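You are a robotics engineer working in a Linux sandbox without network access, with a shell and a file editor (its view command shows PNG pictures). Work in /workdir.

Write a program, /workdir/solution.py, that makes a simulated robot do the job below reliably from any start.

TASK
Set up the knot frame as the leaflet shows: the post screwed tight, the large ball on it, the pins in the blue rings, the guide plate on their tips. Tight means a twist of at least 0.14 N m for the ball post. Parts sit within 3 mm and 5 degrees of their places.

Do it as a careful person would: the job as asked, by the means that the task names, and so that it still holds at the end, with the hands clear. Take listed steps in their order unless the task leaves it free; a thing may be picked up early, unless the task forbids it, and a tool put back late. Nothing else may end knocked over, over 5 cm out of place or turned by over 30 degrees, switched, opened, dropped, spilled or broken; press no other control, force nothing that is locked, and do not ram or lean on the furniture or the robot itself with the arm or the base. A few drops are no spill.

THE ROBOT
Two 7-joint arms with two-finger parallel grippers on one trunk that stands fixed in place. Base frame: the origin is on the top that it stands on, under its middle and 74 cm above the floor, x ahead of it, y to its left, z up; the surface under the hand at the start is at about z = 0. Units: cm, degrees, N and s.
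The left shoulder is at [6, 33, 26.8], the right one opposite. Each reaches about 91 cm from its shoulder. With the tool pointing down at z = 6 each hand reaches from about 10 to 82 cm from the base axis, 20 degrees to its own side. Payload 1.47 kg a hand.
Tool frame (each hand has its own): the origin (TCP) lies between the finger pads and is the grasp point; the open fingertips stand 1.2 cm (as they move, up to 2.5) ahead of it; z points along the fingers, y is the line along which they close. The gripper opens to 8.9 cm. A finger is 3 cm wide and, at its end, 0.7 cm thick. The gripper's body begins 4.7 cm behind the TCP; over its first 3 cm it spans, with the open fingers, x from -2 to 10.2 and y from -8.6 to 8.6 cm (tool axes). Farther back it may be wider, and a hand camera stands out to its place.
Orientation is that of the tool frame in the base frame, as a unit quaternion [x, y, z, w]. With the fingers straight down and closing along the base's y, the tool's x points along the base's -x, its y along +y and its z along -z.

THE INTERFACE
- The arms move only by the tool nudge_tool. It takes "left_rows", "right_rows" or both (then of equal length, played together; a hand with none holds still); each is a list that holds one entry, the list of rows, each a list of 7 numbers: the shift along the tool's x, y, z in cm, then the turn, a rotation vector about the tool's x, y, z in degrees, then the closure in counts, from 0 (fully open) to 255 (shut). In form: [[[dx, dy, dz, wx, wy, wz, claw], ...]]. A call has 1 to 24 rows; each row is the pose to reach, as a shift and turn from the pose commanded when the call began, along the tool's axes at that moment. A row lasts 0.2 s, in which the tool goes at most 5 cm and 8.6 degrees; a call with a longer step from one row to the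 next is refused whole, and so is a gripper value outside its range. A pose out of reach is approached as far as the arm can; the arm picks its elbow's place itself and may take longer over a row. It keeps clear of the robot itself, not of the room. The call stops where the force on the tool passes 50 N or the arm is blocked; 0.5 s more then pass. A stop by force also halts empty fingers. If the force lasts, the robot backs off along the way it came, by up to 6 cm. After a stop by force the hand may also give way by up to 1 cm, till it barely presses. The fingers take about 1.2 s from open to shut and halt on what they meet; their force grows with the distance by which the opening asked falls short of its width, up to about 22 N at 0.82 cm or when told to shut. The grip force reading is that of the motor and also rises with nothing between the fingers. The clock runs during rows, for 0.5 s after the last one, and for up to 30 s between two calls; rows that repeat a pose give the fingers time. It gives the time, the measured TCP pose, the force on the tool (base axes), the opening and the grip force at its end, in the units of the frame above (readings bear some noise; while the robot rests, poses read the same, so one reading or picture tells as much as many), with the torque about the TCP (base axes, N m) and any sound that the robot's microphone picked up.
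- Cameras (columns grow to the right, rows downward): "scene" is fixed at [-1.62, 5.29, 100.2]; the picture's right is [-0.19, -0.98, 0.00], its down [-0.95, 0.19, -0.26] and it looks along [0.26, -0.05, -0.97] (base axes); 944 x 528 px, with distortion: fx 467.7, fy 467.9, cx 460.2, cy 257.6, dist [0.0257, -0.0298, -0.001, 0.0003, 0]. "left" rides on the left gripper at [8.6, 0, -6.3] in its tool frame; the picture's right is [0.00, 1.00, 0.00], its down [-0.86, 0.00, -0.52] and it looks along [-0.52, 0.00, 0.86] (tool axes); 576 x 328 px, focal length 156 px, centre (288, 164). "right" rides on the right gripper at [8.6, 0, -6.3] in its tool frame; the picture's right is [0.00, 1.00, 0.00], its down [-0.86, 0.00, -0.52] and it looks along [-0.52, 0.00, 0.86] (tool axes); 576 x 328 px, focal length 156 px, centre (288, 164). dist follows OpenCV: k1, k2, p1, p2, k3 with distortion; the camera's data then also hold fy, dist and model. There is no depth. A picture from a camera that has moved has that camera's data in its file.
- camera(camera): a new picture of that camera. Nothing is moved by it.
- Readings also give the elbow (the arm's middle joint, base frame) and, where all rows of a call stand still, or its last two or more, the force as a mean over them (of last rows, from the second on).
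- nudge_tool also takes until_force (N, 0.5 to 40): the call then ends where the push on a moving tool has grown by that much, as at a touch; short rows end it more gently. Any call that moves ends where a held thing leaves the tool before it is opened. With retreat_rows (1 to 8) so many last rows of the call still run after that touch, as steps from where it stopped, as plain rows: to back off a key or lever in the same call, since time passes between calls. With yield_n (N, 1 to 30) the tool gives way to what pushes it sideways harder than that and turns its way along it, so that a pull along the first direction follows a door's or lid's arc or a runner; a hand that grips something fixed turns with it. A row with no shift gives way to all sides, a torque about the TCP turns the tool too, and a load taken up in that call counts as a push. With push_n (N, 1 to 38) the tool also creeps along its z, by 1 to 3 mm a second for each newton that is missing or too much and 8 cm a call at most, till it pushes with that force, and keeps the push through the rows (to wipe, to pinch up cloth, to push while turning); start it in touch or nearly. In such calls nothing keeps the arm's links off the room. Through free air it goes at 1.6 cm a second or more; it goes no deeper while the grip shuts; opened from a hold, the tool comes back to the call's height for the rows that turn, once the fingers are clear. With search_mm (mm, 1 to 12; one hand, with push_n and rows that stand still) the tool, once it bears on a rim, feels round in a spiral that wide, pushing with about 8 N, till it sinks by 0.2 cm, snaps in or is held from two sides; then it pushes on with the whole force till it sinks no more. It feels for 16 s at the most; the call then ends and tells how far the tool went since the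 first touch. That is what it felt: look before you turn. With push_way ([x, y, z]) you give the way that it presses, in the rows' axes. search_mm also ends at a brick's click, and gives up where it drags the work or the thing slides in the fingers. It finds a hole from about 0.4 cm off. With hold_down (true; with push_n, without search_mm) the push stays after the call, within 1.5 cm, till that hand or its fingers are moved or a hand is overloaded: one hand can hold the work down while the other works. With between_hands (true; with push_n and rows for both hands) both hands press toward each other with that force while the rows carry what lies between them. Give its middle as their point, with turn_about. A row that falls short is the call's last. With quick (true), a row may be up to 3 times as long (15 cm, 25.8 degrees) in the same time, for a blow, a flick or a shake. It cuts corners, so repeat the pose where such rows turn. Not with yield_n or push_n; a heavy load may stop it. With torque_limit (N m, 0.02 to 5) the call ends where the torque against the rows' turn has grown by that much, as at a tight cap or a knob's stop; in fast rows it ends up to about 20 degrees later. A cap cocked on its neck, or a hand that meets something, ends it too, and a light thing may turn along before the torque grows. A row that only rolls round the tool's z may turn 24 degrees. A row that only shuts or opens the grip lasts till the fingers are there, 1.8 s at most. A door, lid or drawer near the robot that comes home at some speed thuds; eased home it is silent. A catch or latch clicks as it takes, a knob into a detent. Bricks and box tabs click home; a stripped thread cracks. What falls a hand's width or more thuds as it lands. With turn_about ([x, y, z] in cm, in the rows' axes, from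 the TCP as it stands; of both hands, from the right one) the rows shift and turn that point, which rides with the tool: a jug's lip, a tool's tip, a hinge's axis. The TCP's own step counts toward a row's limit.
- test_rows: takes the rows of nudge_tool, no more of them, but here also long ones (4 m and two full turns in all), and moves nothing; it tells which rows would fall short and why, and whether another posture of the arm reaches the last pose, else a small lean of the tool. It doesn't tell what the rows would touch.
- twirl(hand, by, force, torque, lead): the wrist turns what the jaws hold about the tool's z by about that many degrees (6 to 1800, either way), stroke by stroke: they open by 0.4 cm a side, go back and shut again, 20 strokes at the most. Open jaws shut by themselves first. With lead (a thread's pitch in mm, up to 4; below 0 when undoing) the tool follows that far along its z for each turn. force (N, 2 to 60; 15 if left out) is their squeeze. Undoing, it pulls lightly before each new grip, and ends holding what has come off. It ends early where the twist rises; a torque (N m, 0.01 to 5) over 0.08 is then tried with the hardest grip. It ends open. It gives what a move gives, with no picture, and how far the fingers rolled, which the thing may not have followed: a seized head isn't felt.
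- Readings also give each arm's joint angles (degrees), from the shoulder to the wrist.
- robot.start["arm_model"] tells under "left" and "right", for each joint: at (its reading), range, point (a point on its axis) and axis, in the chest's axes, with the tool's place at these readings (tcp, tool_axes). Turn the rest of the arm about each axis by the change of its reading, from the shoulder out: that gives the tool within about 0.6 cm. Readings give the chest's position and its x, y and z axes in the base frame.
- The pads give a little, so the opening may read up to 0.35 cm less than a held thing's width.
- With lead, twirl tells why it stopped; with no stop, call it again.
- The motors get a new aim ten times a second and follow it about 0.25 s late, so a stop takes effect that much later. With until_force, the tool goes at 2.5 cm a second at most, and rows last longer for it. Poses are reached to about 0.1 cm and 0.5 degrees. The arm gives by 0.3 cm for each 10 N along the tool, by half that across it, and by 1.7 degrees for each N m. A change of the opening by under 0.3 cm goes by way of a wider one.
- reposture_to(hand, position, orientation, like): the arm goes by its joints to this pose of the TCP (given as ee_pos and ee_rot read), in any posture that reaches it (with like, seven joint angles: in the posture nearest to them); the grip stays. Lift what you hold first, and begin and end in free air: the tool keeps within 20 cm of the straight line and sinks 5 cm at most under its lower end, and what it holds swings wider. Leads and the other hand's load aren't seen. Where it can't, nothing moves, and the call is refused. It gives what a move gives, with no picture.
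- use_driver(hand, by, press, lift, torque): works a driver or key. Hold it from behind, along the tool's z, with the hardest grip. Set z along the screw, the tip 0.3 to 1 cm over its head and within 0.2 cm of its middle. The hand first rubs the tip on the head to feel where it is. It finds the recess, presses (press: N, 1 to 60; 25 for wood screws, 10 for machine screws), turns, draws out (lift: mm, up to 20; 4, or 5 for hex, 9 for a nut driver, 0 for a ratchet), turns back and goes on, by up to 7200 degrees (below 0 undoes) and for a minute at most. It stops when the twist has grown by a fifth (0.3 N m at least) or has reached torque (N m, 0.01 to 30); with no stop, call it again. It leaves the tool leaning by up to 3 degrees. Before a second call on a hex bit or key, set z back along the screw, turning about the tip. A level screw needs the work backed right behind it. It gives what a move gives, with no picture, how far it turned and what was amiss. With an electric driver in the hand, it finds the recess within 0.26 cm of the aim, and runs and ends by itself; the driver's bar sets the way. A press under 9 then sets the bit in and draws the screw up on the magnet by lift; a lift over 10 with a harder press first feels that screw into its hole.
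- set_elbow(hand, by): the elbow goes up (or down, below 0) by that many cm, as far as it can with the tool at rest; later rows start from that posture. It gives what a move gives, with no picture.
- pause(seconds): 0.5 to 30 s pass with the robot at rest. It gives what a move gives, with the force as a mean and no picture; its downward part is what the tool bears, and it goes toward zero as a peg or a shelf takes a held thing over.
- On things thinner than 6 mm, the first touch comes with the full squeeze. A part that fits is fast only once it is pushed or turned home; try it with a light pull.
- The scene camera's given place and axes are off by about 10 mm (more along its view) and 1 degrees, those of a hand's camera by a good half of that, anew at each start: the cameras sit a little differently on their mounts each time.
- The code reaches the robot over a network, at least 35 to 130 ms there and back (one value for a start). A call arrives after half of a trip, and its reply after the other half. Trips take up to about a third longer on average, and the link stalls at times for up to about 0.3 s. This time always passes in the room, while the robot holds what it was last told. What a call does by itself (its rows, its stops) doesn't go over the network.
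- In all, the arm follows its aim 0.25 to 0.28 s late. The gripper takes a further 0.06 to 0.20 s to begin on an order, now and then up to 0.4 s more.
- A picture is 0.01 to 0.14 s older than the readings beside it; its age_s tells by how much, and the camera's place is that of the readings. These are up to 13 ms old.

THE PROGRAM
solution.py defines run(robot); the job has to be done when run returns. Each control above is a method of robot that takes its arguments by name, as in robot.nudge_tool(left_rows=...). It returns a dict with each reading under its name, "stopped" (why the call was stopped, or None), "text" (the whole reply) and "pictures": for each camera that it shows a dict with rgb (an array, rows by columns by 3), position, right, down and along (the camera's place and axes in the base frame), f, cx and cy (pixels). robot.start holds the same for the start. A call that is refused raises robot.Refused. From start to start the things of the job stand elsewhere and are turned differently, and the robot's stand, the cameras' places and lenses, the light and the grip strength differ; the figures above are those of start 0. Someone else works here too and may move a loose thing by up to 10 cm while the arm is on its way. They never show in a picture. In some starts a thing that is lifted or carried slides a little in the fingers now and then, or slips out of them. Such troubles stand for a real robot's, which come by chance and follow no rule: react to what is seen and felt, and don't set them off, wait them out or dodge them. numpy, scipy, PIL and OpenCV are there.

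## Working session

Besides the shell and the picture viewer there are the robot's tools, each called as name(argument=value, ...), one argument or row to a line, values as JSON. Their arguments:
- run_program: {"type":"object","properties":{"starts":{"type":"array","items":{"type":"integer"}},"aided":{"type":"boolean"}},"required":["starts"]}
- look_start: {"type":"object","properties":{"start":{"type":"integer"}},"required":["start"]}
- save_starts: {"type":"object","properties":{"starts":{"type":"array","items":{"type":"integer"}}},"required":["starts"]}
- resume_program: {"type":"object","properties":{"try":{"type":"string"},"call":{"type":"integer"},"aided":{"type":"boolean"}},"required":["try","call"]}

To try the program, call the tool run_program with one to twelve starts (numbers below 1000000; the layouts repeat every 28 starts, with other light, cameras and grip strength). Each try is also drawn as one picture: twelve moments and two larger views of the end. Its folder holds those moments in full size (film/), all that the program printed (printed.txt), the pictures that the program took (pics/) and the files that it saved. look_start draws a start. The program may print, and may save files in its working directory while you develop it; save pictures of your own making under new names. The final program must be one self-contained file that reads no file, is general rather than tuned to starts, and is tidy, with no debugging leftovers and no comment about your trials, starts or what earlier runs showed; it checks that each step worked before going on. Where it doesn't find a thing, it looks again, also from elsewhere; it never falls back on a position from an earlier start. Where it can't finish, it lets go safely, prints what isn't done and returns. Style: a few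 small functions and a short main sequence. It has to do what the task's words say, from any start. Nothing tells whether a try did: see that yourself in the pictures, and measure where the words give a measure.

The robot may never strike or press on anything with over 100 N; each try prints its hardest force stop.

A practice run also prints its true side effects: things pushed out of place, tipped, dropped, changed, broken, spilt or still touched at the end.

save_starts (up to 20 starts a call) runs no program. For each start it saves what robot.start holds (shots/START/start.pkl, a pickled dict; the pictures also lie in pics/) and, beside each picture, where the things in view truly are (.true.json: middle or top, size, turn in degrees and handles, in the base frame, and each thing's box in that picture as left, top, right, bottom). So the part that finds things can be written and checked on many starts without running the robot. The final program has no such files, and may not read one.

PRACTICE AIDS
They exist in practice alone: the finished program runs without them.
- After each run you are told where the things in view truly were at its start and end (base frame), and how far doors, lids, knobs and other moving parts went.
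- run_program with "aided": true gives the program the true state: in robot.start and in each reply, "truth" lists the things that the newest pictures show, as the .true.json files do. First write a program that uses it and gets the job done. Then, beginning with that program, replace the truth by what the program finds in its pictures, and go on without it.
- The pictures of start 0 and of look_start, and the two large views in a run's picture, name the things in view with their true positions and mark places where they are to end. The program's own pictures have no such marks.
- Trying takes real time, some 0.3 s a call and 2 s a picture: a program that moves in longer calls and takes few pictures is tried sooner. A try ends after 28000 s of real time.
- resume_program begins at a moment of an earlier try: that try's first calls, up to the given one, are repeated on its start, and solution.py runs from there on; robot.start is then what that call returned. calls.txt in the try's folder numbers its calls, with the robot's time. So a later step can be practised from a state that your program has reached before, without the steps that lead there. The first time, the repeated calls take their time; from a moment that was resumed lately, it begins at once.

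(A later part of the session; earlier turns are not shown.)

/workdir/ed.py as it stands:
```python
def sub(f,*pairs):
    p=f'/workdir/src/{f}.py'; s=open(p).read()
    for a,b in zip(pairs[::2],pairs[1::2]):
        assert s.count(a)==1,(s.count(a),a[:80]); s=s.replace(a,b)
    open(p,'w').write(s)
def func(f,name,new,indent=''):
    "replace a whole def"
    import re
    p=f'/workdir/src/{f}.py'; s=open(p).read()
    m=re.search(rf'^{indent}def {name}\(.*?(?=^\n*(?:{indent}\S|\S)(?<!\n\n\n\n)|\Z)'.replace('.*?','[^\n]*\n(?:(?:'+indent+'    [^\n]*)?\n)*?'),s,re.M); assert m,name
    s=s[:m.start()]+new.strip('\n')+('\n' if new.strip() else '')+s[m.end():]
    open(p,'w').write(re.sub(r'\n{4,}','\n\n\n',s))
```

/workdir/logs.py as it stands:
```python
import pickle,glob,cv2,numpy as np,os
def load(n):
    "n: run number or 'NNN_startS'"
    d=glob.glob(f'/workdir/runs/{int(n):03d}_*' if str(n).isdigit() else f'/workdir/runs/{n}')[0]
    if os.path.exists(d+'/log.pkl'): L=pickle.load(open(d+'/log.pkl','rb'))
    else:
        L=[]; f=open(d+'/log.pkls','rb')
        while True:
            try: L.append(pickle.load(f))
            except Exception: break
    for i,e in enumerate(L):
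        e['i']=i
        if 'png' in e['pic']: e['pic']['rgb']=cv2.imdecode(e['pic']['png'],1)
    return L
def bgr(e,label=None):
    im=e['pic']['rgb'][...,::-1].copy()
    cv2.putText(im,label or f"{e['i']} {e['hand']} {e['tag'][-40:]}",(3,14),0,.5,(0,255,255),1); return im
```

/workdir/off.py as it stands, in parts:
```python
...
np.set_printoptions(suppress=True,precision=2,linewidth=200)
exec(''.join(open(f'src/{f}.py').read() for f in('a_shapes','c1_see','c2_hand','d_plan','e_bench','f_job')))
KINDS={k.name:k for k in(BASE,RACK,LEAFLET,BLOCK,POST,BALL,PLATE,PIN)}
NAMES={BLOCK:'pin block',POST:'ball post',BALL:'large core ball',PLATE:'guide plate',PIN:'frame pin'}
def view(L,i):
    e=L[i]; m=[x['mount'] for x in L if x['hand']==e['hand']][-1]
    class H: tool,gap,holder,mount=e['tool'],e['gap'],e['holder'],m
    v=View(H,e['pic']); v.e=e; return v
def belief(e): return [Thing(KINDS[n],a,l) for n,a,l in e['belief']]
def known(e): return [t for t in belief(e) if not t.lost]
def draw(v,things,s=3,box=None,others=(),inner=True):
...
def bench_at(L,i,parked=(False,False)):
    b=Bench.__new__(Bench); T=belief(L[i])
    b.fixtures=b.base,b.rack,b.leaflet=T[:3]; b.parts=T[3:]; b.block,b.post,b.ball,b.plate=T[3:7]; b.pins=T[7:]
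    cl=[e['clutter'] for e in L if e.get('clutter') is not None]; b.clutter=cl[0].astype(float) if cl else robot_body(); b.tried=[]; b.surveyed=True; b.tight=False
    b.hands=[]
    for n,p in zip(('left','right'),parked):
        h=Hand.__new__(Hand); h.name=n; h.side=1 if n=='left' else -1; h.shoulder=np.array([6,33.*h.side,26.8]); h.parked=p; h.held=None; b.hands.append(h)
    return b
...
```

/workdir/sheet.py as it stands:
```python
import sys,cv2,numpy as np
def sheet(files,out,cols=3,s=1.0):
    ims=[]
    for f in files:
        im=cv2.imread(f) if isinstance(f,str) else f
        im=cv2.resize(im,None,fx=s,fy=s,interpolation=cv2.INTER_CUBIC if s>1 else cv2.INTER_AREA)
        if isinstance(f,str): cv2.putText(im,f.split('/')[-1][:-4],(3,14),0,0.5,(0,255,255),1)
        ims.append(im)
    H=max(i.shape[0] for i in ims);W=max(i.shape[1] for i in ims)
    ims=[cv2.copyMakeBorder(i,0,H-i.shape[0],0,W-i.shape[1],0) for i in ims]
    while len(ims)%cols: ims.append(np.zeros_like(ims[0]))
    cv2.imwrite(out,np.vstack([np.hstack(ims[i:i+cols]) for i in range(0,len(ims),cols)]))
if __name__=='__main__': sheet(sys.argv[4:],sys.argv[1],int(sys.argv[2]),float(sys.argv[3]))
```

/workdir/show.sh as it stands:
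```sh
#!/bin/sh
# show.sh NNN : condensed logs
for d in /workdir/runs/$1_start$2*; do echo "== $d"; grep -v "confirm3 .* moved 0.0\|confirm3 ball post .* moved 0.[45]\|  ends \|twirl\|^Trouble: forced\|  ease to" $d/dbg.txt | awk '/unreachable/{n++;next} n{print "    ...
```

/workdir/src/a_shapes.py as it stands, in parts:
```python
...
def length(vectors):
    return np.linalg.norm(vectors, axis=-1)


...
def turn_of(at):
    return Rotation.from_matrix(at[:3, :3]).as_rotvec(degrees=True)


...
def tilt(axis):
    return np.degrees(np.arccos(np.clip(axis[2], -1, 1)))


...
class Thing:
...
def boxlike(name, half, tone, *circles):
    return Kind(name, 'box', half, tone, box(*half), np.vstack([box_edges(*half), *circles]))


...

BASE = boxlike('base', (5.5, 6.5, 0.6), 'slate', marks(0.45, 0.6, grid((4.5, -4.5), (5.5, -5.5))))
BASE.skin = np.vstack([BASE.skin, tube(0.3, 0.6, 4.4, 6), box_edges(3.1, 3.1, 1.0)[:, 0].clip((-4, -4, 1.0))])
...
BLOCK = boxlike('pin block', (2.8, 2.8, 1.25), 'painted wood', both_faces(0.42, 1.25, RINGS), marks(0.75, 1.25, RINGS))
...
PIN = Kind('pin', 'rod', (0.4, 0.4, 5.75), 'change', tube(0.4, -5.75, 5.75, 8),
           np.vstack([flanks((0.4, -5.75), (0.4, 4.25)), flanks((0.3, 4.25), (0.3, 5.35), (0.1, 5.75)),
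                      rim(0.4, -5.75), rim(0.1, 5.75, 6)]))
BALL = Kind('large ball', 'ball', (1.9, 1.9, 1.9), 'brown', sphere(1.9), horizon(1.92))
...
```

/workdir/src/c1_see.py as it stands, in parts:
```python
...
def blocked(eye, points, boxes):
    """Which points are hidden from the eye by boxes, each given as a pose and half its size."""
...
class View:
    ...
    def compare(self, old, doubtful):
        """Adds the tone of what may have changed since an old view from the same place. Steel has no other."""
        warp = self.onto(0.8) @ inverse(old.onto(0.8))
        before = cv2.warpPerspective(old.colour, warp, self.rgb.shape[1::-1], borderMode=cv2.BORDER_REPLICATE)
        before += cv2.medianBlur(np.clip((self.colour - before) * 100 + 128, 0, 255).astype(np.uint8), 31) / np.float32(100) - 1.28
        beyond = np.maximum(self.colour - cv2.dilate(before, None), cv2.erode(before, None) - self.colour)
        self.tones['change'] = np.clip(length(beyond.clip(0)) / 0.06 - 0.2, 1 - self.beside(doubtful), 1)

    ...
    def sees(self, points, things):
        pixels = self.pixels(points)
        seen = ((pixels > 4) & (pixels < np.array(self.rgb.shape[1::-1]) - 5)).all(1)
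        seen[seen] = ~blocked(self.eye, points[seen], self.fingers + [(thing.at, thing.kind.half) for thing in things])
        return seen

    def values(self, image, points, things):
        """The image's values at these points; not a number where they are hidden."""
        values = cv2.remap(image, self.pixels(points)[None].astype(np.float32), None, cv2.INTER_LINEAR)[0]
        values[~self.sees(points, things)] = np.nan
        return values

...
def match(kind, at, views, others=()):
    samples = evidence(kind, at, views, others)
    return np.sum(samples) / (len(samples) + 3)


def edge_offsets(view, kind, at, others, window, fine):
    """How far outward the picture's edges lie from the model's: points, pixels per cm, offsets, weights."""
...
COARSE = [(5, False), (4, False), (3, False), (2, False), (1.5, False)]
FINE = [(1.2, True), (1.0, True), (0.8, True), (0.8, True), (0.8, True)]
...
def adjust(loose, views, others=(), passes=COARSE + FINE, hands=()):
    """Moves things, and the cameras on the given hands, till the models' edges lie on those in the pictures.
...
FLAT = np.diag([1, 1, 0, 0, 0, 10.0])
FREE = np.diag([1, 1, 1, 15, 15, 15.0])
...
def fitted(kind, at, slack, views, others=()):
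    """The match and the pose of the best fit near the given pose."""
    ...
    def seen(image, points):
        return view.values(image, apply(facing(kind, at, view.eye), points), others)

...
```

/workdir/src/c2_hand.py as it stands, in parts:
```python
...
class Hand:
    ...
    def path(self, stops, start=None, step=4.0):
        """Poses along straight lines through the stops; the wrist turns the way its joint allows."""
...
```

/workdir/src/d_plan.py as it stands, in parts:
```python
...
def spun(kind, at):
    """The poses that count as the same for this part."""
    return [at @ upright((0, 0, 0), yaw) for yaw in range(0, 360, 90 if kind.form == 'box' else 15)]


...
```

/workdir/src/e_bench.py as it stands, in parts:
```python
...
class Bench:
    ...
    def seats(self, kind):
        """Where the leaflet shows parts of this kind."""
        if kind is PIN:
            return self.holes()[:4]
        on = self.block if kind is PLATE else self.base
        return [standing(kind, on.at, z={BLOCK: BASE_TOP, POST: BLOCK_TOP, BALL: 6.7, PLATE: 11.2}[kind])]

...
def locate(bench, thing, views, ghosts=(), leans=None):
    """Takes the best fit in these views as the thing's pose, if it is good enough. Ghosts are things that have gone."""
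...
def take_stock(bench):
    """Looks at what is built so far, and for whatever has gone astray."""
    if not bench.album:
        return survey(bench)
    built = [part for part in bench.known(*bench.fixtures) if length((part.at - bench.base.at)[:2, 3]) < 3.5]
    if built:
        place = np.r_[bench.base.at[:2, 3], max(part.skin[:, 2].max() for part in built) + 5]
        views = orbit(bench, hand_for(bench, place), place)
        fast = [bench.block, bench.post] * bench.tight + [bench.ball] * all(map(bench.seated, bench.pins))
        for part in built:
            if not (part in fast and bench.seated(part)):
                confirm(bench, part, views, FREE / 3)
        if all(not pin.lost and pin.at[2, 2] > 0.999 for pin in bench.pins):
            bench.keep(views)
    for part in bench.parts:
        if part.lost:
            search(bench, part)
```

```bash
cd /workdir; for s in 8 12 14 17 19 21 22 25 27; do ./show.sh 019 $s 130 | grep -v "SURVEY\|^    base\|PICK.*lean -*0,-*0\|signs\|confirm1 pin 0.[23].* moved 0 " | awk '/   stop /{n++;next} n{if(n>2)print "   (" n " stops)";n=0} {print}' | grep -v unreachable; done
```

```text
== /workdir/runs/019_start8
[87] PICK pin block at 17.53 18.77 1.25 right yaw -120 lean 0,15 open 8.2 room 2.6
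[118]   grip 0.76 change 0.05 0 0.05 err -0.02 -0.04 0.16 yaw 0.0
[151] PICK ball post at 4.38 8.92 1.60 right yaw -135 lean 0,-15 open 4.8 room 1.4
[174]   grip 0.85 change 0 0 0.01 err -0.16 -0.14 0.01
[177]   grip 0.89 change 0 0.01 -0.17 err -0.28 -0.01 0.04
   (4 stops)
[391] PICK large ball at 15.15 26.93 1.90 left yaw 150 lean -0,-15 open 6.4 room 2.4
[397]   confirm1 large ball 0.81 moved 0.18 err -0.08 -0.04 0
[414]   grip 0.70 change 0.01 -0.01 0.02 err -0.15 0.13 0.01
[573]     SHORT left 28.64 -13.00 17.21 aim 28.57 -12.96 15.59
Trouble: something is in the way to the pin
[604]   locate pin True [-0.04, 0.47, 0.14, 0.0, 0.0, 0.0] 28.57 -12.96 6.15 tilt 0 err -0.03 -0.06 -0.05
[618]   locate pin True [0.25] 28.57 -12.96 6.15 tilt 0 err -0.03 -0.06 -0.05
[778]   grip 0.75 change -0.01 0.02 -0.03 err 0.05 -0.20 0.18 yaw -0.2
[783]   grip 0.73 change -0.01 0.05 -0.03 err 0.03 -0.19 0.22 yaw 0.2
real 824
== /workdir/runs/019_start12
[117]   confirm1 pin block 0.63 moved 0.04 err -0.02 -0.02 -0.05 yaw 0.4
[121]   confirm1 pin block -0.01 LOST err 3.78 -4.82 -0.05 yaw 1.4
Trouble: the pin block does not lie as it did
[136]   locate pin block True [0.76, 0.76, 0.76, 0.41, 0.25, 0.25, -0.03] 15.40 -12.45 1.25 tilt 0 err 0 -0.15 -0.05 yaw -0.1
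[150]   locate pin block True [0.85, 0.85, 0.85, 0.36, 0.1, 0.34, 0.85] 15.35 -12.35 1.25 tilt 0 err -0.05 -0.05 -0.05 yaw -0.3
[208]   confirm3 pin block 0.91 moved 0.11 err 0 0.01 0.06 yaw 0.1
[208] PICK ball post at 12.59 -2.54 1.85 left yaw 180 lean 0,-15 open 4.8 room 2.1
[220]   confirm1 ball post 0.90 moved 0.16 err 0.16 0.05 0.25 tilt 4.1/0
[231]   grip 0.91 change -0.01 0 -0.15 err 0.15 0 0.10 tilt 4.2/0
   (3 stops)
real 733
== /workdir/runs/019_start14
[135]   locate large ball True [0.87, 0.87, 0.87] 16.01 -10.05 1.90 tilt 0 err 0.01 -0.05 0
[148]   locate large ball True [0.9, 0.9, 0.9, 0.9] 16.03 -10.06 1.90 tilt 0 err 0.03 -0.06 0
[234]   grip 0.91 change -0.01 0.01 -0.08 err 0.03 -0.12 0.14 tilt 3.4/0
[237]     lost at 39.39 20.63 10.45 gap 0.01  8 (left hand): the held thing left the tool; the comman
Trouble: the ball post is not in the fingers
[271]   locate ball post True [0.79, 0.35, 0.46, 0.53, 0.45, 0.79, 0.0] 45.13 24.93 1.10 tilt 90 err 0.03 0.03 0 tilt 90.0/89 head
[284]   locate ball post True [0.91, 0.45, 0.91, 0.46, 0.91, 0.44, 0.91] 45.09 24.94 1.10 tilt 90 err -0.01 0.04 0 tilt 90.0/89 he
[350]   locate ball post True [0.78, 0.78, 0.77, 0.58, 0.61, 0.57, 0.78] 25.09 16.00 1.10 tilt 90 err -0.01 0 0 tilt 90.0/89 head 
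[365]   locate ball post True [0.92, 0.93, 0.93, 0.51, 0.35, 0.37, 0.93] 25.08 16.02 1.10 tilt 90 err -0.02 0.02 0 tilt 90.0/89 he
[365] PICK ball post at 25.08 16.02 1.10 left yaw 160 lean 0,-30 open 4.8 room 1.5
[388]   grip 0.79 change 0 -0.01 0 err -0.16 0.02 -0.02 tilt 89.2/89 head -20/68.0
[396]   grip 0.83 change -0.01 -0.02 0.02 err 0.02 0.02 -0.15
   (3 stops)
real 886
== /workdir/runs/019_start17
[85] PICK pin block at 7.94 9.93 1.25 right yaw -134 lean 0,-15 open 8.2 room 2.5
[153]   confirm3 pin block 0.92 moved 0.11 err -0.04 0.02 0.04 yaw -0.0 tilt 1.2/0
[172]   grip 0.91 change 0.01 -0.02 -0.06 err -0.05 -0.11 -0.10
[176]   grip 0.91 change 0.01 -0.01 -0.26 err 0.04 -0.06 -0.07
   (5 stops)
[452] SHOVE large ball 20.68 -23.96 1.90
[494]   shoved True
[524]   locate large ball True [0.71, 0.71, -0.0] 15.28 -20.99 1.90 tilt 0 err -0.02 0.01 0
[553]   locate large ball True [0.85, 0.85, 0.85] 15.26 -21.01 1.90 tilt 0 err -0.04 -0.01 0
[649]   locate large ball True [0.81, 0.81, 0.81] 34.22 11.79 1.90 tilt 0 err 0.02 -0.01 0
[662]   locate large ball True [0.88, 0.88, 0.87, 0.88] 34.22 11.78 1.90 tilt 0 err 0.02 -0.02 0
[842]   grip 0.92 change 0 0 0 err -0.06 -0.05 1.90
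[847]   grip 0.92 change 0 0 0 err -0.03 -0.07 1.90
   (24 stops)
[998]   grip 0.82 change 0 0 0 err 0.01 -0.05 1.02
[1003]   grip 0.94 change 0 0 0 err 0 -0.04 1.01
[1071]   grip 0.75 change 0 -0.01 -0.71 err -0.03 0.03 0.02 yaw -0.2
real 980
== /workdir/runs/019_start19
[101]   grip 0.76 change 0.01 0.05 0.05 err 0.01 0.09 0.13 yaw 0.2
[157]   grip 0.91 change 0 0 -0.05 err 0.18 -0.04 -0.08
   (10 stops)
real 696
== /workdir/runs/019_start21
[149]   confirm1 ball post 0.58 moved 0.05 err 0.01 0.01 0
   (3 stops)
[649]   grip 0.75 change 0.02 0 -0.31 err -0.06 0.03 0.01 yaw 0.1
real 665
== /workdir/runs/019_start22
[152] PICK ball post at 2.64 7.63 1.60 right yaw -90 lean 0,-15 open 4.8 room 0.9
[165]   confirm1 ball post 0.93 moved 0.19 err -0.01 -0.05 0
[178]   grip 0.88 change 0 0 -0.01 err 0 -0.17 0
[186]   grip 0.79 change 0.01 0 0.01 err -0.08 -0.20 -0.05
   (5 stops)
[689]     SHORT left 4.88 -12.32 12.57 aim 18.36 -6.02 17.44
Trouble: the left hand did not get where it should
[690]     SHORT left 4.87 -12.32 12.69 aim 4.88 -12.32 14.57
Trouble: row 1 steps farther than a row can; nothing moved
[723]   locate guide plate True [0.46, 0.39, 0.51, 0.52, 0.51, 0.31, 0.92] 4.85 -12.27 0.50 tilt 0 err -0.05 0.03 0 yaw -0.1
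[736]   locate guide plate True [0.91, 0.91, 0.31, 0.91, 0.91] 4.87 -12.29 0.50 tilt 0 err -0.03 0.01 0 yaw -0.1
[758]     SHORT left 4.90 -12.29 12.81 aim 18.37 -5.97 17.50
Trouble: the left hand did not get where it should
[758]     SHORT left 4.90 -12.27 12.77 aim 4.90 -12.29 14.81
Trouble: row 1 steps farther than a row can; nothing moved
[792]   locate guide plate True [0.43, 0.4, 0.59, 0.52, 0.32, 0.35, 0.93] 4.87 -12.29 0.50 tilt 0 err -0.03 0.01 0 yaw -0.2
[805]   locate guide plate True [0.93, 0.93, 0.93, 0.32, 0.11, 0.93] 4.90 -12.33 0.50 tilt 0 err 0 -0.03 0 yaw -0.0
[805] PICK guide plate at 4.90 -12.33 0.50 left yaw 7 lean 0,15 open 6.1 room 0.6
real 871
== /workdir/runs/019_start25
[102]   grip 0.66 change 0.03 -0.01 0.04 err 0.08 -0.08 0.12 yaw -0.0
[137] PICK ball post at 35.21 -7.40 1.60 right yaw -90 lean 0,-15 open 3.5 room 1.1
[156]   grip 0.90 change 0.01 -0.01 0 err -0.01 -0.18 0
[160]   grip 0.87 change 0.01 0.01 -0.01 err 0.14 -0.06 0.03
[331] PICK large ball at 8.57 -1.35 1.90 right yaw 180 lean 0,-30 open 6.4 room 1.5
[345]   confirm1 large ball 0.61 moved 0.04 err -0.05 0.01 0
real 686
== /workdir/runs/019_start27
[74]   locate pin block False [0.18, 0.19, 0.19, 0.21, 0.34, 0.17]   
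[91]   locate pin block False [0.39, 0.29, 0.22, 0.34, 0.33, 0.35]   
[104]   locate pin block True [0.72, 0.72, 0.72, 0.32, 0.32, 0.47] 11.91 20.69 1.25 tilt 0 err 0.01 -0.01 -0.05 yaw 0.2
Trouble: the right hand did not get where it should
[211] PICK pin block at 11.81 20.81 1.25 left yaw 91 lean 0,-15 open 8.2 room 3.0
[232]     lost at 13.94 17.77 10.12 gap 0.0  8 (left hand): the held thing left the tool; the comman
Trouble: the pin block is not in the fingers
[259]   locate pin block True [0.74, 0.74, 0.74, 0.41, 0.29, 0.39, 0.73] 12.18 17.48 1.25 tilt 0 err -0.02 -0.02 -0.05 yaw 0.4
[273]   locate pin block True [0.89, 0.89, 0.89, 0.39, 0.32, 0.32, 0.89] 12.16 17.48 1.25 tilt 0 err -0.04 -0.02 -0.05 yaw 0.1
[273] PICK pin block at 12.16 17.48 1.25 right yaw -106 lean 0,15 open 8.2 room 3.0
[361]   grip 0.91 change 0 -0.02 -0.03 err -0.08 -0.08 -0.10
   (8 stops)
[576]   grip 0.88 change -0.01 0.01 -0.09 err 0.15 -0.09 -0.09
[580]   grip 0.88 change 0.01 0.02 0.04 err 0 -0.12 -0.10
real 830
```

```bash
cd /workdir && ./show.sh 019 10 140
```

```text
== /workdir/runs/019_start10
[73] SURVEY 0.59 -0.01 0.47 -0.45 0.25 -0.23 | -0.31 -0.35 0.97 -0.51 -0.44 0.15 |
    base .06 -.04 -.00 yaw -.1;  rack .01 -.03 yaw .3; block .01 .06 .20 yaw -.7 tilt 1.5/0;  post -.03 .02;  ball -.06 .01; plate .03 yaw -
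[73] PICK pin block at 13.41 -2.14 1.50 right yaw -135 lean 1,-15 open 8.2 room 1.7
[100]   grip 0.70 change 0 -0.04 -0.10 err 0.14 0.18 0.20 yaw -0.1 tilt 1.2/0
[103]   grip 0.82 change -0.01 -0.01 0.03 err 0.25 -0.04 0.14 yaw 0.2
[109]     stop 28.68 4.04 8.49 aim 28.68 4.02 4.35 gap 5.64 
[113]     stop 28.82 4.17 8.48 aim 28.74 4.06 4.35 gap 5.64 
[116]     stop 28.64 3.97 8.49 aim 28.72 4.03 4.35 gap 5.64 
[120]     stop 28.77 4.06 8.44 aim 28.75 4.03 4.35 gap 5.59 
[124]     stop 28.64 4.16 8.50 aim 28.66 4.13 4.35 gap 5.59 
[134]     stop 28.82 3.98 4.69 aim 28.74 3.93 4.35 gap 5.59 
[154]   confirm3 pin block 0.91 moved 0.14 err -0.03 -0.05 0.06 yaw -0.1 tilt 1.1/0
[154] PICK ball post at 23.67 15.32 1.60 right yaw -90 lean 0,0 open 4.8 room 3.0
[174]   grip 0.87 change 0.01 0 -0.01 err -0.04 -0.16 -0.04
[183]     stop 28.30 4.02 8.20 aim 28.30 4.00 7.29 gap 2.13 
[187]     stop 28.29 3.88 8.07 aim 28.32 3.92 7.29 gap 2.13 
[190]     stop 28.39 3.93 8.21 aim 28.37 3.96 7.29 gap 2.13 
[194]     stop 28.19 4.11 8.22 aim 28.26 3.96 7.29 gap 2.13 
[199]     stop 28.26 3.81 7.41 aim 28.27 3.92 7.29 gap 2.13 
[220]   confirm3 pin block 0.89 moved 0.10 err 0.01 -0.05 0.15 yaw -0.6 tilt 5.8/0
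[220] PICK ball post at 28.32 3.99 5.82 right yaw -135 lean 0,0 open 4.8 room 0.9
[243]     stop 28.26 3.92 7.42 aim 28.27 3.94 9.39 gap 2.16 
Trouble: the ball post is caught
[256]     stop 15.99 -6.05 3.23 aim 15.98 -6.04 3.07 gap 2.16 
[292]   locate ball post True [0.68, 0.55, 0.68, 0.68, 0.53, 0.45, 0.68] 15.96 -5.88 1.60 tilt 0 err -0.04 0.02 0
[305]   locate ball post True [0.41, 0.44, 0.88, 0.88] 15.99 -5.88 1.60 tilt 0 err -0.01 0.02 0
[305] PICK ball post at 15.99 -5.88 1.60 right yaw -135 lean 0,0 open 4.8 room 2.9
[328]   grip 0.93 change 0 -0.01 -0.03 err -0.07 -0.12 -0.07
[331]   grip 0.93 change 0 -0.01 0 err -0.12 -0.09 0.02
[338]     stop 28.32 4.11 8.15 aim 28.33 4.01 7.20 gap 2.16 
[341]     stop 28.32 4.08 8.13 aim 28.36 4.00 7.20 gap 2.16 
[345]     stop 28.35 3.96 8.06 aim 28.37 3.96 7.20 gap 2.16 
[349]     stop 28.54 4.00 8.11 aim 28.42 4.01 7.20 gap 2.16 
[353]     stop 28.31 4.02 8.04 aim 28.39 4.05 7.20 gap 2.16 
[357]     stop 28.56 4.10 8.10 aim 28.44 4.05 7.20 gap 2.16 
[361]     stop 28.31 4.07 8.08 aim 28.36 4.06 7.20 gap 2.16 
[364]     stop 28.46 4.01 8.11 aim 28.44 4.04 7.20 gap 2.16 
[369]     stop 28.22 3.93 7.35 aim 28.22 3.97 7.20 gap 2.16 
[391] PICK ball post at 28.31 3.99 5.82 right yaw -105 lean 0,0 open 4.8 room 0.9
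[414]     stop 28.32 3.97 7.44 aim 28.30 3.93 9.36 gap 2.21 
Trouble: the ball post is caught
[420]   grip 0.93 change 0 0 0 err -0.01 -0.15 -0.02
[428]     stop 15.97 -5.89 3.23 aim 16.01 -5.94 3.12 gap 2.21 
[463]   locate ball post True [0.7, 0.7, 0.3, 0.51, 0.58, 0.54, 0.7] 16.03 -5.82 1.60 tilt 0 err 0.03 -0.02 0
[476]   locate ball post True [0.87, 0.87, 0.4, 0.87] 16.02 -5.82 1.60 tilt 0 err 0.02 -0.02 0
[476] PICK ball post at 16.02 -5.82 1.60 right yaw -165 lean 0,0 open 4.8 room 3.0
[530] PICK ball post at 28.31 4.01 5.82 right yaw -165 lean 0,0 open 4.8 room 1.0
[554]     stop 28.25 3.95 7.36 aim 28.28 3.97 9.36 gap 2.16 
Trouble: the ball post is caught
[568]     stop 15.99 -6.03 3.20 aim 16.02 -5.98 3.01 gap 2.16 
[604]   locate ball post True [0.32, 0.3, 0.66, 0.54, 0.59, 0.53, 0.66] 16.02 -5.93 1.60 tilt 0 err 0.02 -0.03 0
[616]   locate ball post True [0.38, 0.88, 0.43, 0.88] 16.02 -5.92 1.60 tilt 0 err 0.02 -0.02 0
[616] PICK ball post at 16.02 -5.92 1.60 right yaw -90 lean 0,0 open 4.8 room 2.6
[641]   grip 0.93 change 0.01 0 0 err -0.02 -0.14 -0.09
[648]     stop 28.29 4.08 8.14 aim 28.34 4.02 7.22 gap 2.2 
[652]     stop 28.28 3.89 7.35 aim 28.34 3.99 7.22 gap 2.15 
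[673] PICK ball post at 28.31 4.00 5.81 right yaw -75 lean 0,0 open 4.8 room 0.9
[698]     stop 28.30 3.98 7.40 aim 28.31 3.95 9.39 gap 2.16 
Trouble: the ball post is caught
[699]     stop 28.30 3.98 7.39 aim 28.30 3.98 9.40 gap 2.16 
Trouble: the ball post is caught
[700]     stop 28.30 3.98 7.39 aim 28.30 3.98 3.21 gap 2.16 
[731]   locate ball post True [0.5, 0.59, 0.51, 0.45, 0.34, 0.45, 0.69] 28.30 4.01 5.79 tilt 1 err 0 0.01 -0.01 tilt 1.2/0
[745]   locate ball post True [0.44, 0.49, 0.33, 0.43, 0.39, 0.58, 0.87] 28.31 4.01 5.84 tilt 1 err 0.01 0.01 0.04
[745] PICK ball post at 28.31 4.01 5.84 right yaw 165 lean 0,0 open 4.8 room 1.1
[766]     stop 28.22 4.02 7.42 aim 28.22 4.02 9.42 gap 2.19 
Trouble: the ball post is caught
[781]     stop 16.00 -6.07 3.24 aim 15.94 -6.04 3.10 gap 2.19 
Not done: the pin block in its nest
Not done: the post screwed tight
Not done: the large ball on the post
Not done: the pins in the blue rings
Not done: the guide plate on their tips
real 785
```

```bash
cd /workdir
cat > t23.py <<'E'
from off import *
L=load('019_start10')
I=[e['i'] for e in L if 200<e['t']<221]; V=[view(L,i) for i in I]
b=bench_at(L,I[0]); oth=b.known(b.block)
for nm,sl,at in(('free',FREE/3,b.block.at),('flat',FLAT,spun(BLOCK,b.seats(BLOCK)[0])[0])):
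    s,a=fitted(BLOCK,at,sl,V,oth); print(nm,s,a[:3,3],turn_of(a))
    if nm=='free': fr=a
sheet([draw(v,[Thing(BLOCK,fr)],6,560,oth) for v in V]+[draw(v,[Thing(BLOCK,a)],6,560,oth) for v in V],'v/a.png',3,1.0)
E
python3 t23.py
```

```text
free 0.8875755752662371 [28.31  3.95  2.65] [ 3.86  5.08 89.3 ]
flat 0.8383828819766539 [28.27  3.93  2.45] [ 0.    0.   -0.13]
```

View /workdir/v/a.png

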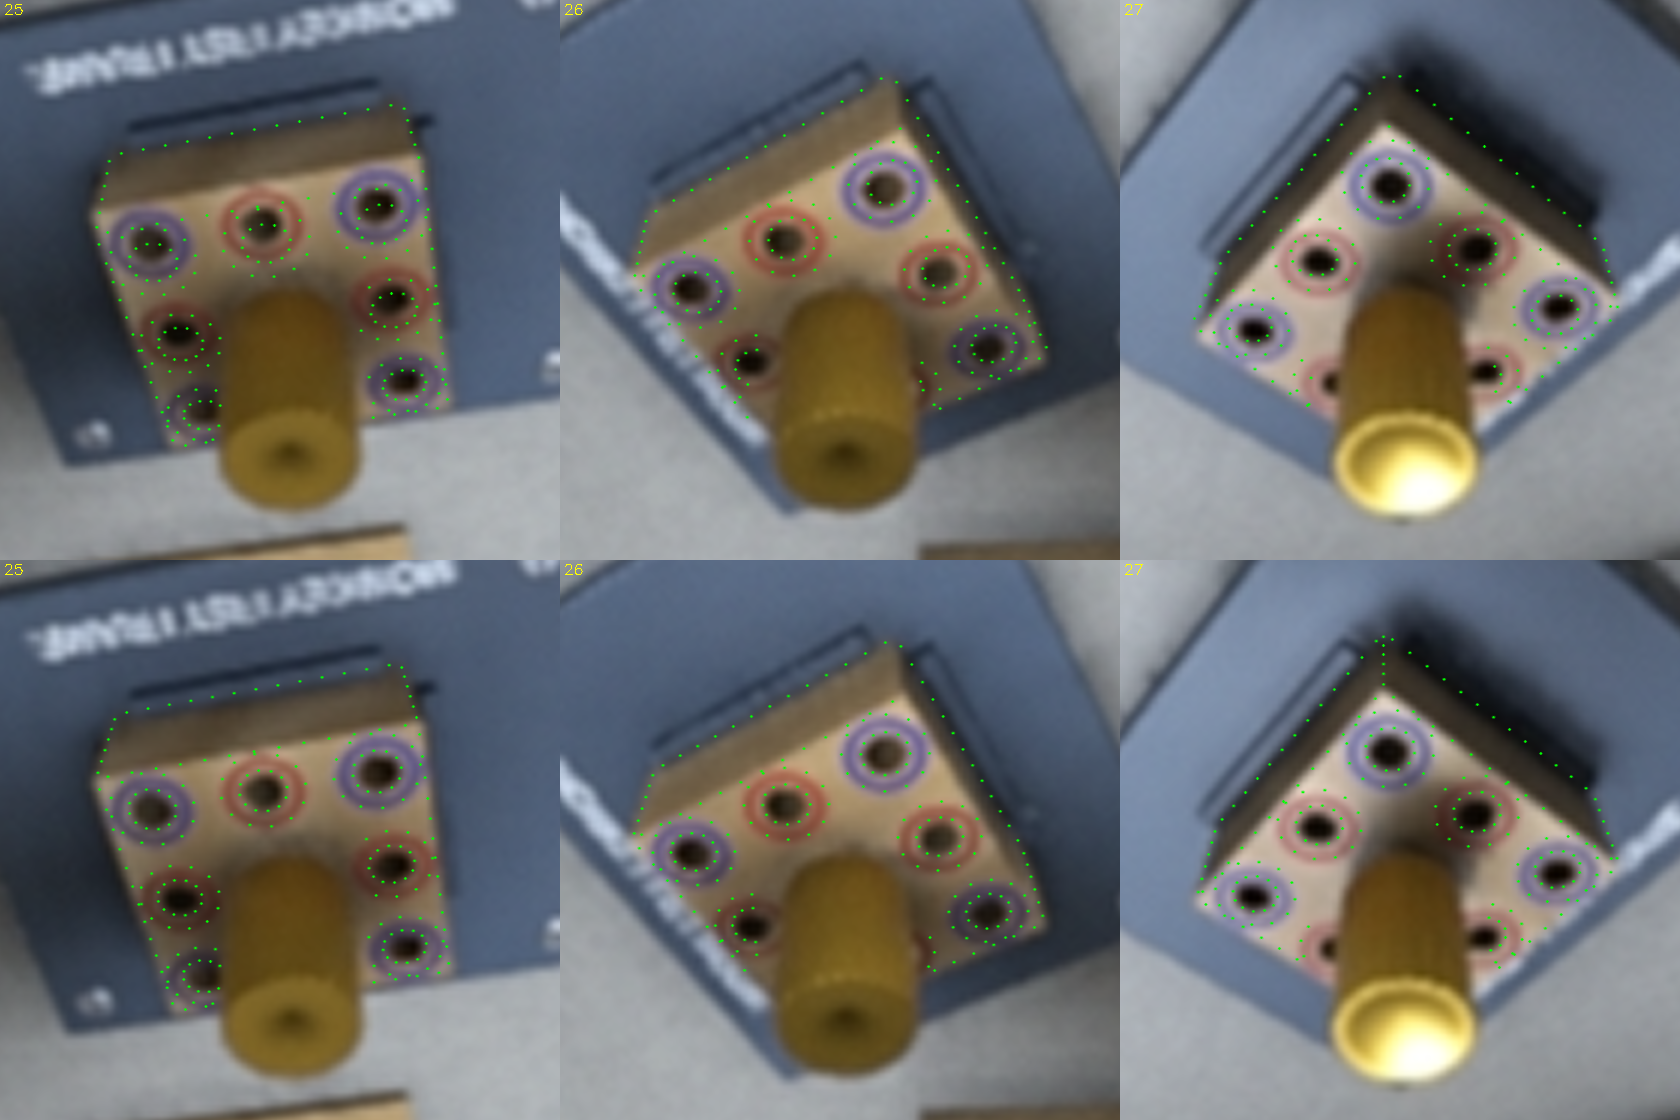

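```bash
cd /workdir && cat > t24.py <<'E'
from off import *
import glob,os
def agree(kind,at,V,oth):
    r=[edge_offsets(v,kind,at,oth,0.8,True)[2:] for v in V]
    o,w=np.concatenate([x[0] for x in r]),np.concatenate([x[1] for x in r])
    return (w*np.exp(-(o/0.6)**2)).sum()/(len(o)+3)
def fit(kind,at,sl,V,oth,passes):
    t=Thing(kind,at); adjust({t:sl},V,oth,passes); return t.at
rows=[]
for d in sorted(glob.glob('runs/019_*')):
    L=load(os.path.basename(d)); G=[];cur=[]
    for e in L:
        if e['tag'].endswith('next_step take_stock orbit'):
            if cur and e['i']!=cur[-1]+1: G.append(cur); cur=[]
            cur.append(e['i'])
    G.append(cur)
    for I in G:
        V=[view(L,i) for i in I]; b=bench_at(L,I[0])
        for p in b.parts[:4]:
            if p.lost or length((p.at-b.base.at)[:2,3])>1: continue
            tr=[t for i in I for t in L[i]['truth'] if t['name']==NAMES[p.kind]]
            if not tr: continue
            tr=tr[0]; oth=b.known(p); seat=b.seats(p.kind)[0]
            out=[]
            for at,sl,ps in((p.at,FREE/3,COARSE+FINE),(p.at,FREE/3,FINE),(seat,FLAT/3,FINE)):
                a=fit(p.kind,at,sl,V,oth,ps); out+=[length(a[:3,3]-tr['centre']),tilt(a[:3,2])*(p.kind is not BALL),match(p.kind,a,V,oth),agree(p.kind,a,V,oth)]
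            rows.append((d[-7:],I[0],p.kind.name,tr['centre'][2],tr['tilt'],out))
import pickle; pickle.dump(rows,open('v/t24.pkl','wb'))
for k in('pin block','ball post','large ball','guide plate'):
  for z in sorted({r[3] for r in rows if r[2]==k}):
    A=np.array([r[5] for r in rows if r[2]==k and r[3]==z]); print(k,z,len(A),'(err tilt match agree) x (coarse+fine, fine, seat)'); print(' mean',A.mean(0)); print(' max ',A.max(0)); print(' min ',A.min(0))
    print(' agree seat-best',np.sort(A[:,11]-np.maximum(A[:,3],A[:,7]))[[0,-1]],'fine-coarse',np.sort(A[:,7]-A[:,3])[[0,-1]])
E
time python3 t24.py
```

```text
pin block 2.5 96 (err tilt match agree) x (coarse+fine, fine, seat)
 mean [0.07 2.5  0.83 0.51 0.06 1.58 0.83 0.53 0.06 0.   0.83 0.52]
 max  [0.21 7.38 0.93 0.72 0.15 5.39 0.93 0.74 0.08 0.   0.92 0.74]
 min  [0.02 0.2  0.71 0.27 0.01 0.02 0.7  0.27 0.05 0.   0.71 0.26]
 agree seat-best [-0.08  0.05] fine-coarse [-0.02  0.07]
ball post 5.3 67 (err tilt match agree) x (coarse+fine, fine, seat)
 mean [0.09 0.58 0.83 0.57 0.1  0.6  0.83 0.56 0.03 0.   0.82 0.52]
 max  [0.19 1.48 0.97 0.76 0.33 2.11 0.97 0.76 0.09 0.   0.97 0.73]
 min  [0.01 0.19 0.64 0.28 0.02 0.22 0.64 0.28 0.   0.   0.59 0.26]
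 agree seat-best [-0.14  0.01] fine-coarse [-0.14  0.01]
ball post 5.8 13 (err tilt match agree) x (coarse+fine, fine, seat)
 mean [0.02 0.93 0.94 0.54 0.02 0.87 0.94 0.54 0.5  0.   0.73 0.27]
 max  [0.04 1.28 0.97 0.64 0.04 1.25 0.97 0.64 0.5  0.   0.78 0.33]
 min  [0.01 0.26 0.93 0.46 0.01 0.23 0.93 0.46 0.5  0.   0.69 0.23]
 agree seat-best [-0.33 -0.23] fine-coarse [-0.  0.]
large ball 8.6 57 (err tilt match agree) x (coarse+fine, fine, seat)
 mean [0.04 0.   0.73 0.55 0.04 0.   0.73 0.56 0.02 0.   0.73 0.55]
 max  [0.15 0.   0.88 0.7  0.15 0.   0.88 0.7  0.12 0.   0.88 0.72]
 min  [0.01 0.   0.15 0.22 0.01 0.   0.14 0.23 0.   0.   0.21 0.23]
 agree seat-best [-0.04  0.04] fine-coarse [-0.01  0.08]
guide plate 11.7 9 (err tilt match agree) x (coarse+fine, fine, seat)
 mean [0.05 0.25 0.88 0.66 0.05 0.25 0.88 0.66 0.03 0.   0.87 0.62]
 max  [0.1  0.39 0.92 0.75 0.1  0.39 0.92 0.75 0.04 0.   0.92 0.69]
 min  [0.01 0.03 0.78 0.53 0.01 0.04 0.78 0.53 0.01 0.   0.77 0.46]
 agree seat-best [-0.08  0.  ] fine-coarse [-0.  0.]
real	0m22.852s
user	0m22.750s
sys	0m0.323s
```

```bash
cd /workdir && python3 - <<'E'
from ed import *
sub('c1_see',"""        seen[seen] = ~blocked(self.eye, points[seen], self.fingers + [(thing.at, thing.kind.half) for thing in things])
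""","""        boxes = [(thing.at, half) for thing in things for half in [thing.kind.half] + [NEST] * (thing.kind is BASE)]
        seen[seen] = ~blocked(self.eye, points[seen], self.fingers + boxes)
""")
sub('a_shapes',"BASE = boxlike(","NEST = (3.3, 3.3, 1.0)              # half the size of the ridges round the block, from the base's middle\nBASE = boxlike(")
E
sed -i "s/for p in b.parts\[:4\]:/for p in b.parts[:1]:/" t24.py; python3 t24.py | head -6
```

```text
pin block 2.5 96 (err tilt match agree) x (coarse+fine, fine, seat)
 mean [0.08 1.67 0.73 0.53 0.06 1.42 0.73 0.54 0.06 0.   0.72 0.54]
 max  [0.21 6.31 0.9  0.73 0.15 5.63 0.89 0.74 0.08 0.   0.89 0.75]
 min  [0.01 0.15 0.53 0.28 0.   0.19 0.51 0.28 0.05 0.   0.53 0.27]
 agree seat-best [-0.08  0.06] fine-coarse [-0.01  0.08]
```

```bash
cd /workdir && cat > t25.py <<'E'
import pickle,numpy as np
np.set_printoptions(suppress=True,precision=2,linewidth=200)
R=pickle.load(open('v/t24.pkl','rb'))
from collections import defaultdict
D=defaultdict(list)
for r in R: D[r[0]].append((r[1],round(r[5][1],1),round(r[5][5],1)))
for k,v in D.items(): print(k,v[:4])
E
python3 t25.py
```

```text
start10 [(17, np.float64(0.4), np.float64(0.4)), (25, np.float64(0.5), np.float64(0.6)), (33, np.float64(4.5), np.float64(4.5)), (47, np.float64(6.3), np.float64(2.2))]
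start12 [(25, np.float64(0.6), np.float64(0.5)), (33, np.float64(1.2), np.float64(1.2)), (39, np.float64(1.8), np.float64(2.0)), (47, np.float64(1.2), np.float64(1.0))]
start14 [(28, np.float64(0.1), np.float64(0.2)), (35, np.float64(0.4), np.float64(0.6)), (49, np.float64(0.6), np.float64(0.8)), (63, np.float64(0.9), np.float64(0.9))]
start17 [(17, np.float64(0.9), np.float64(0.4)), (25, np.float64(1.7), np.float64(0.5)), (31, np.float64(5.4), np.float64(2.7)), (48, np.float64(2.4), np.float64(2.2))]
start19 [(17, np.float64(0.3), np.float64(0.7)), (25, np.float64(0.8), np.float64(0.9)), (31, np.float64(2.8), np.float64(1.9)), (39, np.float64(2.3), np.float64(1.8))]
start21 [(17, np.float64(0.4), np.float64(0.5)), (25, np.float64(0.5), np.float64(0.5)), (31, np.float64(0.5), np.float64(0.6)), (39, np.float64(1.3), np.float64(1.4))]
start22 [(17, np.float64(0.2), np.float64(0.3)), (25, np.float64(0.6), np.float64(0.6)), (31, np.float64(0.9), np.float64(1.1)), (39, np.float64(0.7), np.float64(0.6))]
start25 [(17, np.float64(0.3), np.float64(0.4)), (25, np.float64(0.6), np.float64(0.5)), (31, np.float64(0.3), np.float64(0.3)), (39, np.float64(0.7), np.float64(0.8))]
start27 [(45, np.float64(0.4), np.float64(0.5)), (53, np.float64(0.7), np.float64(0.7)), (59, np.float64(0.6), np.float64(0.6)), (67, np.float64(1.2), np.float64(1.1))]
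_start8 [(17, np.float64(0.4), np.float64(0.3)), (25, np.float64(1.0), np.float64(0.9)), (31, np.float64(2.2), np.float64(1.3)), (39, np.float64(2.1), np.float64(2.2))]
```

```bash
cd /workdir && python3 - <<'E'
from ed import *
sub('e_bench',"fast = [bench.block, bench.post] * bench.tight + [bench.ball] * all(map(bench.seated, bench.pins))","fast = [bench.block] * (len(built) > 1) + [bench.post] * bench.tight + [bench.ball] * all(map(bench.seated, bench.pins))")
E
cat > pins.py <<'E'
"offline cases of lost pins"
from off import *
import glob,os,pickle
def cases(pats=('018_*',)):
  for d in sorted(sum((glob.glob('runs/'+p) for p in pats),[])):
    n=os.path.basename(d); L=load(n); G=[];cur=[]
    for e in L:
        if e['tag'].endswith('retake'):
            if cur and (e['i']!=cur[-1]+1 or e['hand']!=L[cur[-1]]['hand'] or len(cur)==3): G.append(cur); cur=[]
            cur.append(e['i'])
    if cur: G.append(cur)
    seen=set()
    for I in G:
        b=bench_at(L,I[0]); lost=[p for p in b.pins if p.lost]
        if not lost: continue
        def ok(e): return not e['tag'].endswith(('retake','search orbit')) and all(not l and a[2,2]>.999 for nm,a,l in e['belief'] if nm=='pin' and a is not None) 
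        old=[]
        for i in I:
            c=[e['i'] for e in L[:i] if e['hand']==L[i]['hand'] and abs(e['tool']-L[i]['tool']).max()<.35 and (ok(e) or e['i']<12) and not any(t['name']=='frame pin' and t['tilt']>5 and t['tilt']<170 for t in e['truth'])]
            old.append(c[-1] if c else None)
        if None in old: continue
        tr={tuple(t['centre']):t for i in I for t in L[i]['truth'] if t['name']=='frame pin' and 5<t['tilt']<170}
        key=(tuple(np.round(list(tr),0).ravel()),tuple(np.round(L[I[0]]['tool'][:3,3]/3)))
        if key in seen or not tr: continue
        seen.add(key)
        yield n,L,I,old,list(tr.values())
def setup(L,I,old):
    b=bench_at(L,I[0]); pin=[p for p in b.pins if p.lost][0]
    then=dict(zip(b.parts,[t.at for t in belief(L[max(old[-1],14)])[3:]]))
    V=[view(L,i) for i in I]
    for v,o in zip(V,old): v.compare(view(L,o),[Thing(PIN,then[pin])])
    return b,pin,V,[Thing(p.kind,a) for p,a in then.items() if a is not None]
if __name__=='__main__':
    ims=[]
    for n,L,I,old,tr in cases():
        b,pin,V,gh=setup(L,I,old); r=locate(b,pin,V,gh)
        e=min(length(pin.at[:3,3]-t['centre']) for t in tr)
        print(n,I,old,[(t['centre'],t['tilt']) for t in tr],r,round(e,1))
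        if e>1.5 and len(ims)<12: ims+=[np.dstack([np.clip(v.rgb[...,1]*.6+255*v.tones['change']*k,0,255) for k in(0,0,1)]).astype(np.uint8) for v in V]
    sheet(ims,'v/a.png',3,1.0)
E
time python3 pins.py
```

```text
018_start13 [68, 69, 70] [59, 60, 61] [([32.4, -16.7, 1.6], 90)] True 0.1
018_start13 [88, 89, 90] [79, 80, 81] [([33.0, -20.8, 1.6], 104)] True 0.7
018_start13 [108, 109, 110] [99, 100, 101] [([28.3, -22.8, 2.5], 68)] True 4.8
018_start13 [114, 115, 116] [6, 7, 8] [([28.3, -22.8, 2.5], 68)] True 10.9
018_start13 [120, 121, 122] [0, 1, 2] [([28.3, -22.8, 2.5], 68)] True 10.7
018_start13 [171, 172, 173] [99, 100, 101] [([28.3, -22.8, 2.5], 68), ([39.9, -24.9, 1.6], 104)] True 4.3
018_start13 [177, 178, 179] [6, 7, 8] [([28.3, -22.8, 2.5], 68), ([39.9, -24.9, 1.6], 104)] True 10.9
018_start13 [183, 184, 185] [0, 1, 2] [([28.3, -22.8, 2.5], 68), ([39.9, -24.9, 1.6], 104)] True 8.6
018_start5 [626, 627, 628] [617, 618, 619] [([25.9, -6.2, 4.1], 90)] False 18.1
018_start5 [629, 630, 631] [6, 7, 8] [([25.9, -6.2, 4.1], 90)] True 3.4
018_start5 [635, 636, 637] [0, 1, 2] [([25.9, -6.2, 4.1], 90)] True 3.6
018_start5 [647, 648, 649] [617, 618, 619] [([25.9, -6.2, 4.1], 90), ([29.4, -17.4, 0.4], 90)] True 0.2
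018_start5 [710, 711, 712] [617, 618, 619] [([25.9, -6.2, 4.1], 90), ([29.4, -17.5, 0.4], 90)] True 0.0
018_start7 [76, 77, 78] [67, 68, 69] [([9.6, 15.0, 0.4], 90)] True 0.3
018_start7 [90, 91, 92] [67, 68, 69] [([35.2, 20.1, 0.4], 90)] True 0.3
018_start7 [140, 141, 142] [6, 7, 8] [([22.5, -4.3, 0.4], 90), ([24.8, -3.9, 0.4], 90)] True 10.4
018_start7 [146, 147, 148] [0, 1, 2] [([22.5, -4.3, 0.4], 90), ([24.8, -3.9, 0.4], 90)] True 13.1
018_start9 [60, 61, 62] [51, 52, 53] [([14.9, -20.4, 0.4], 90)] True 0.1
real	0m48.676s
user	0m47.116s
sys	0m1.185s
```

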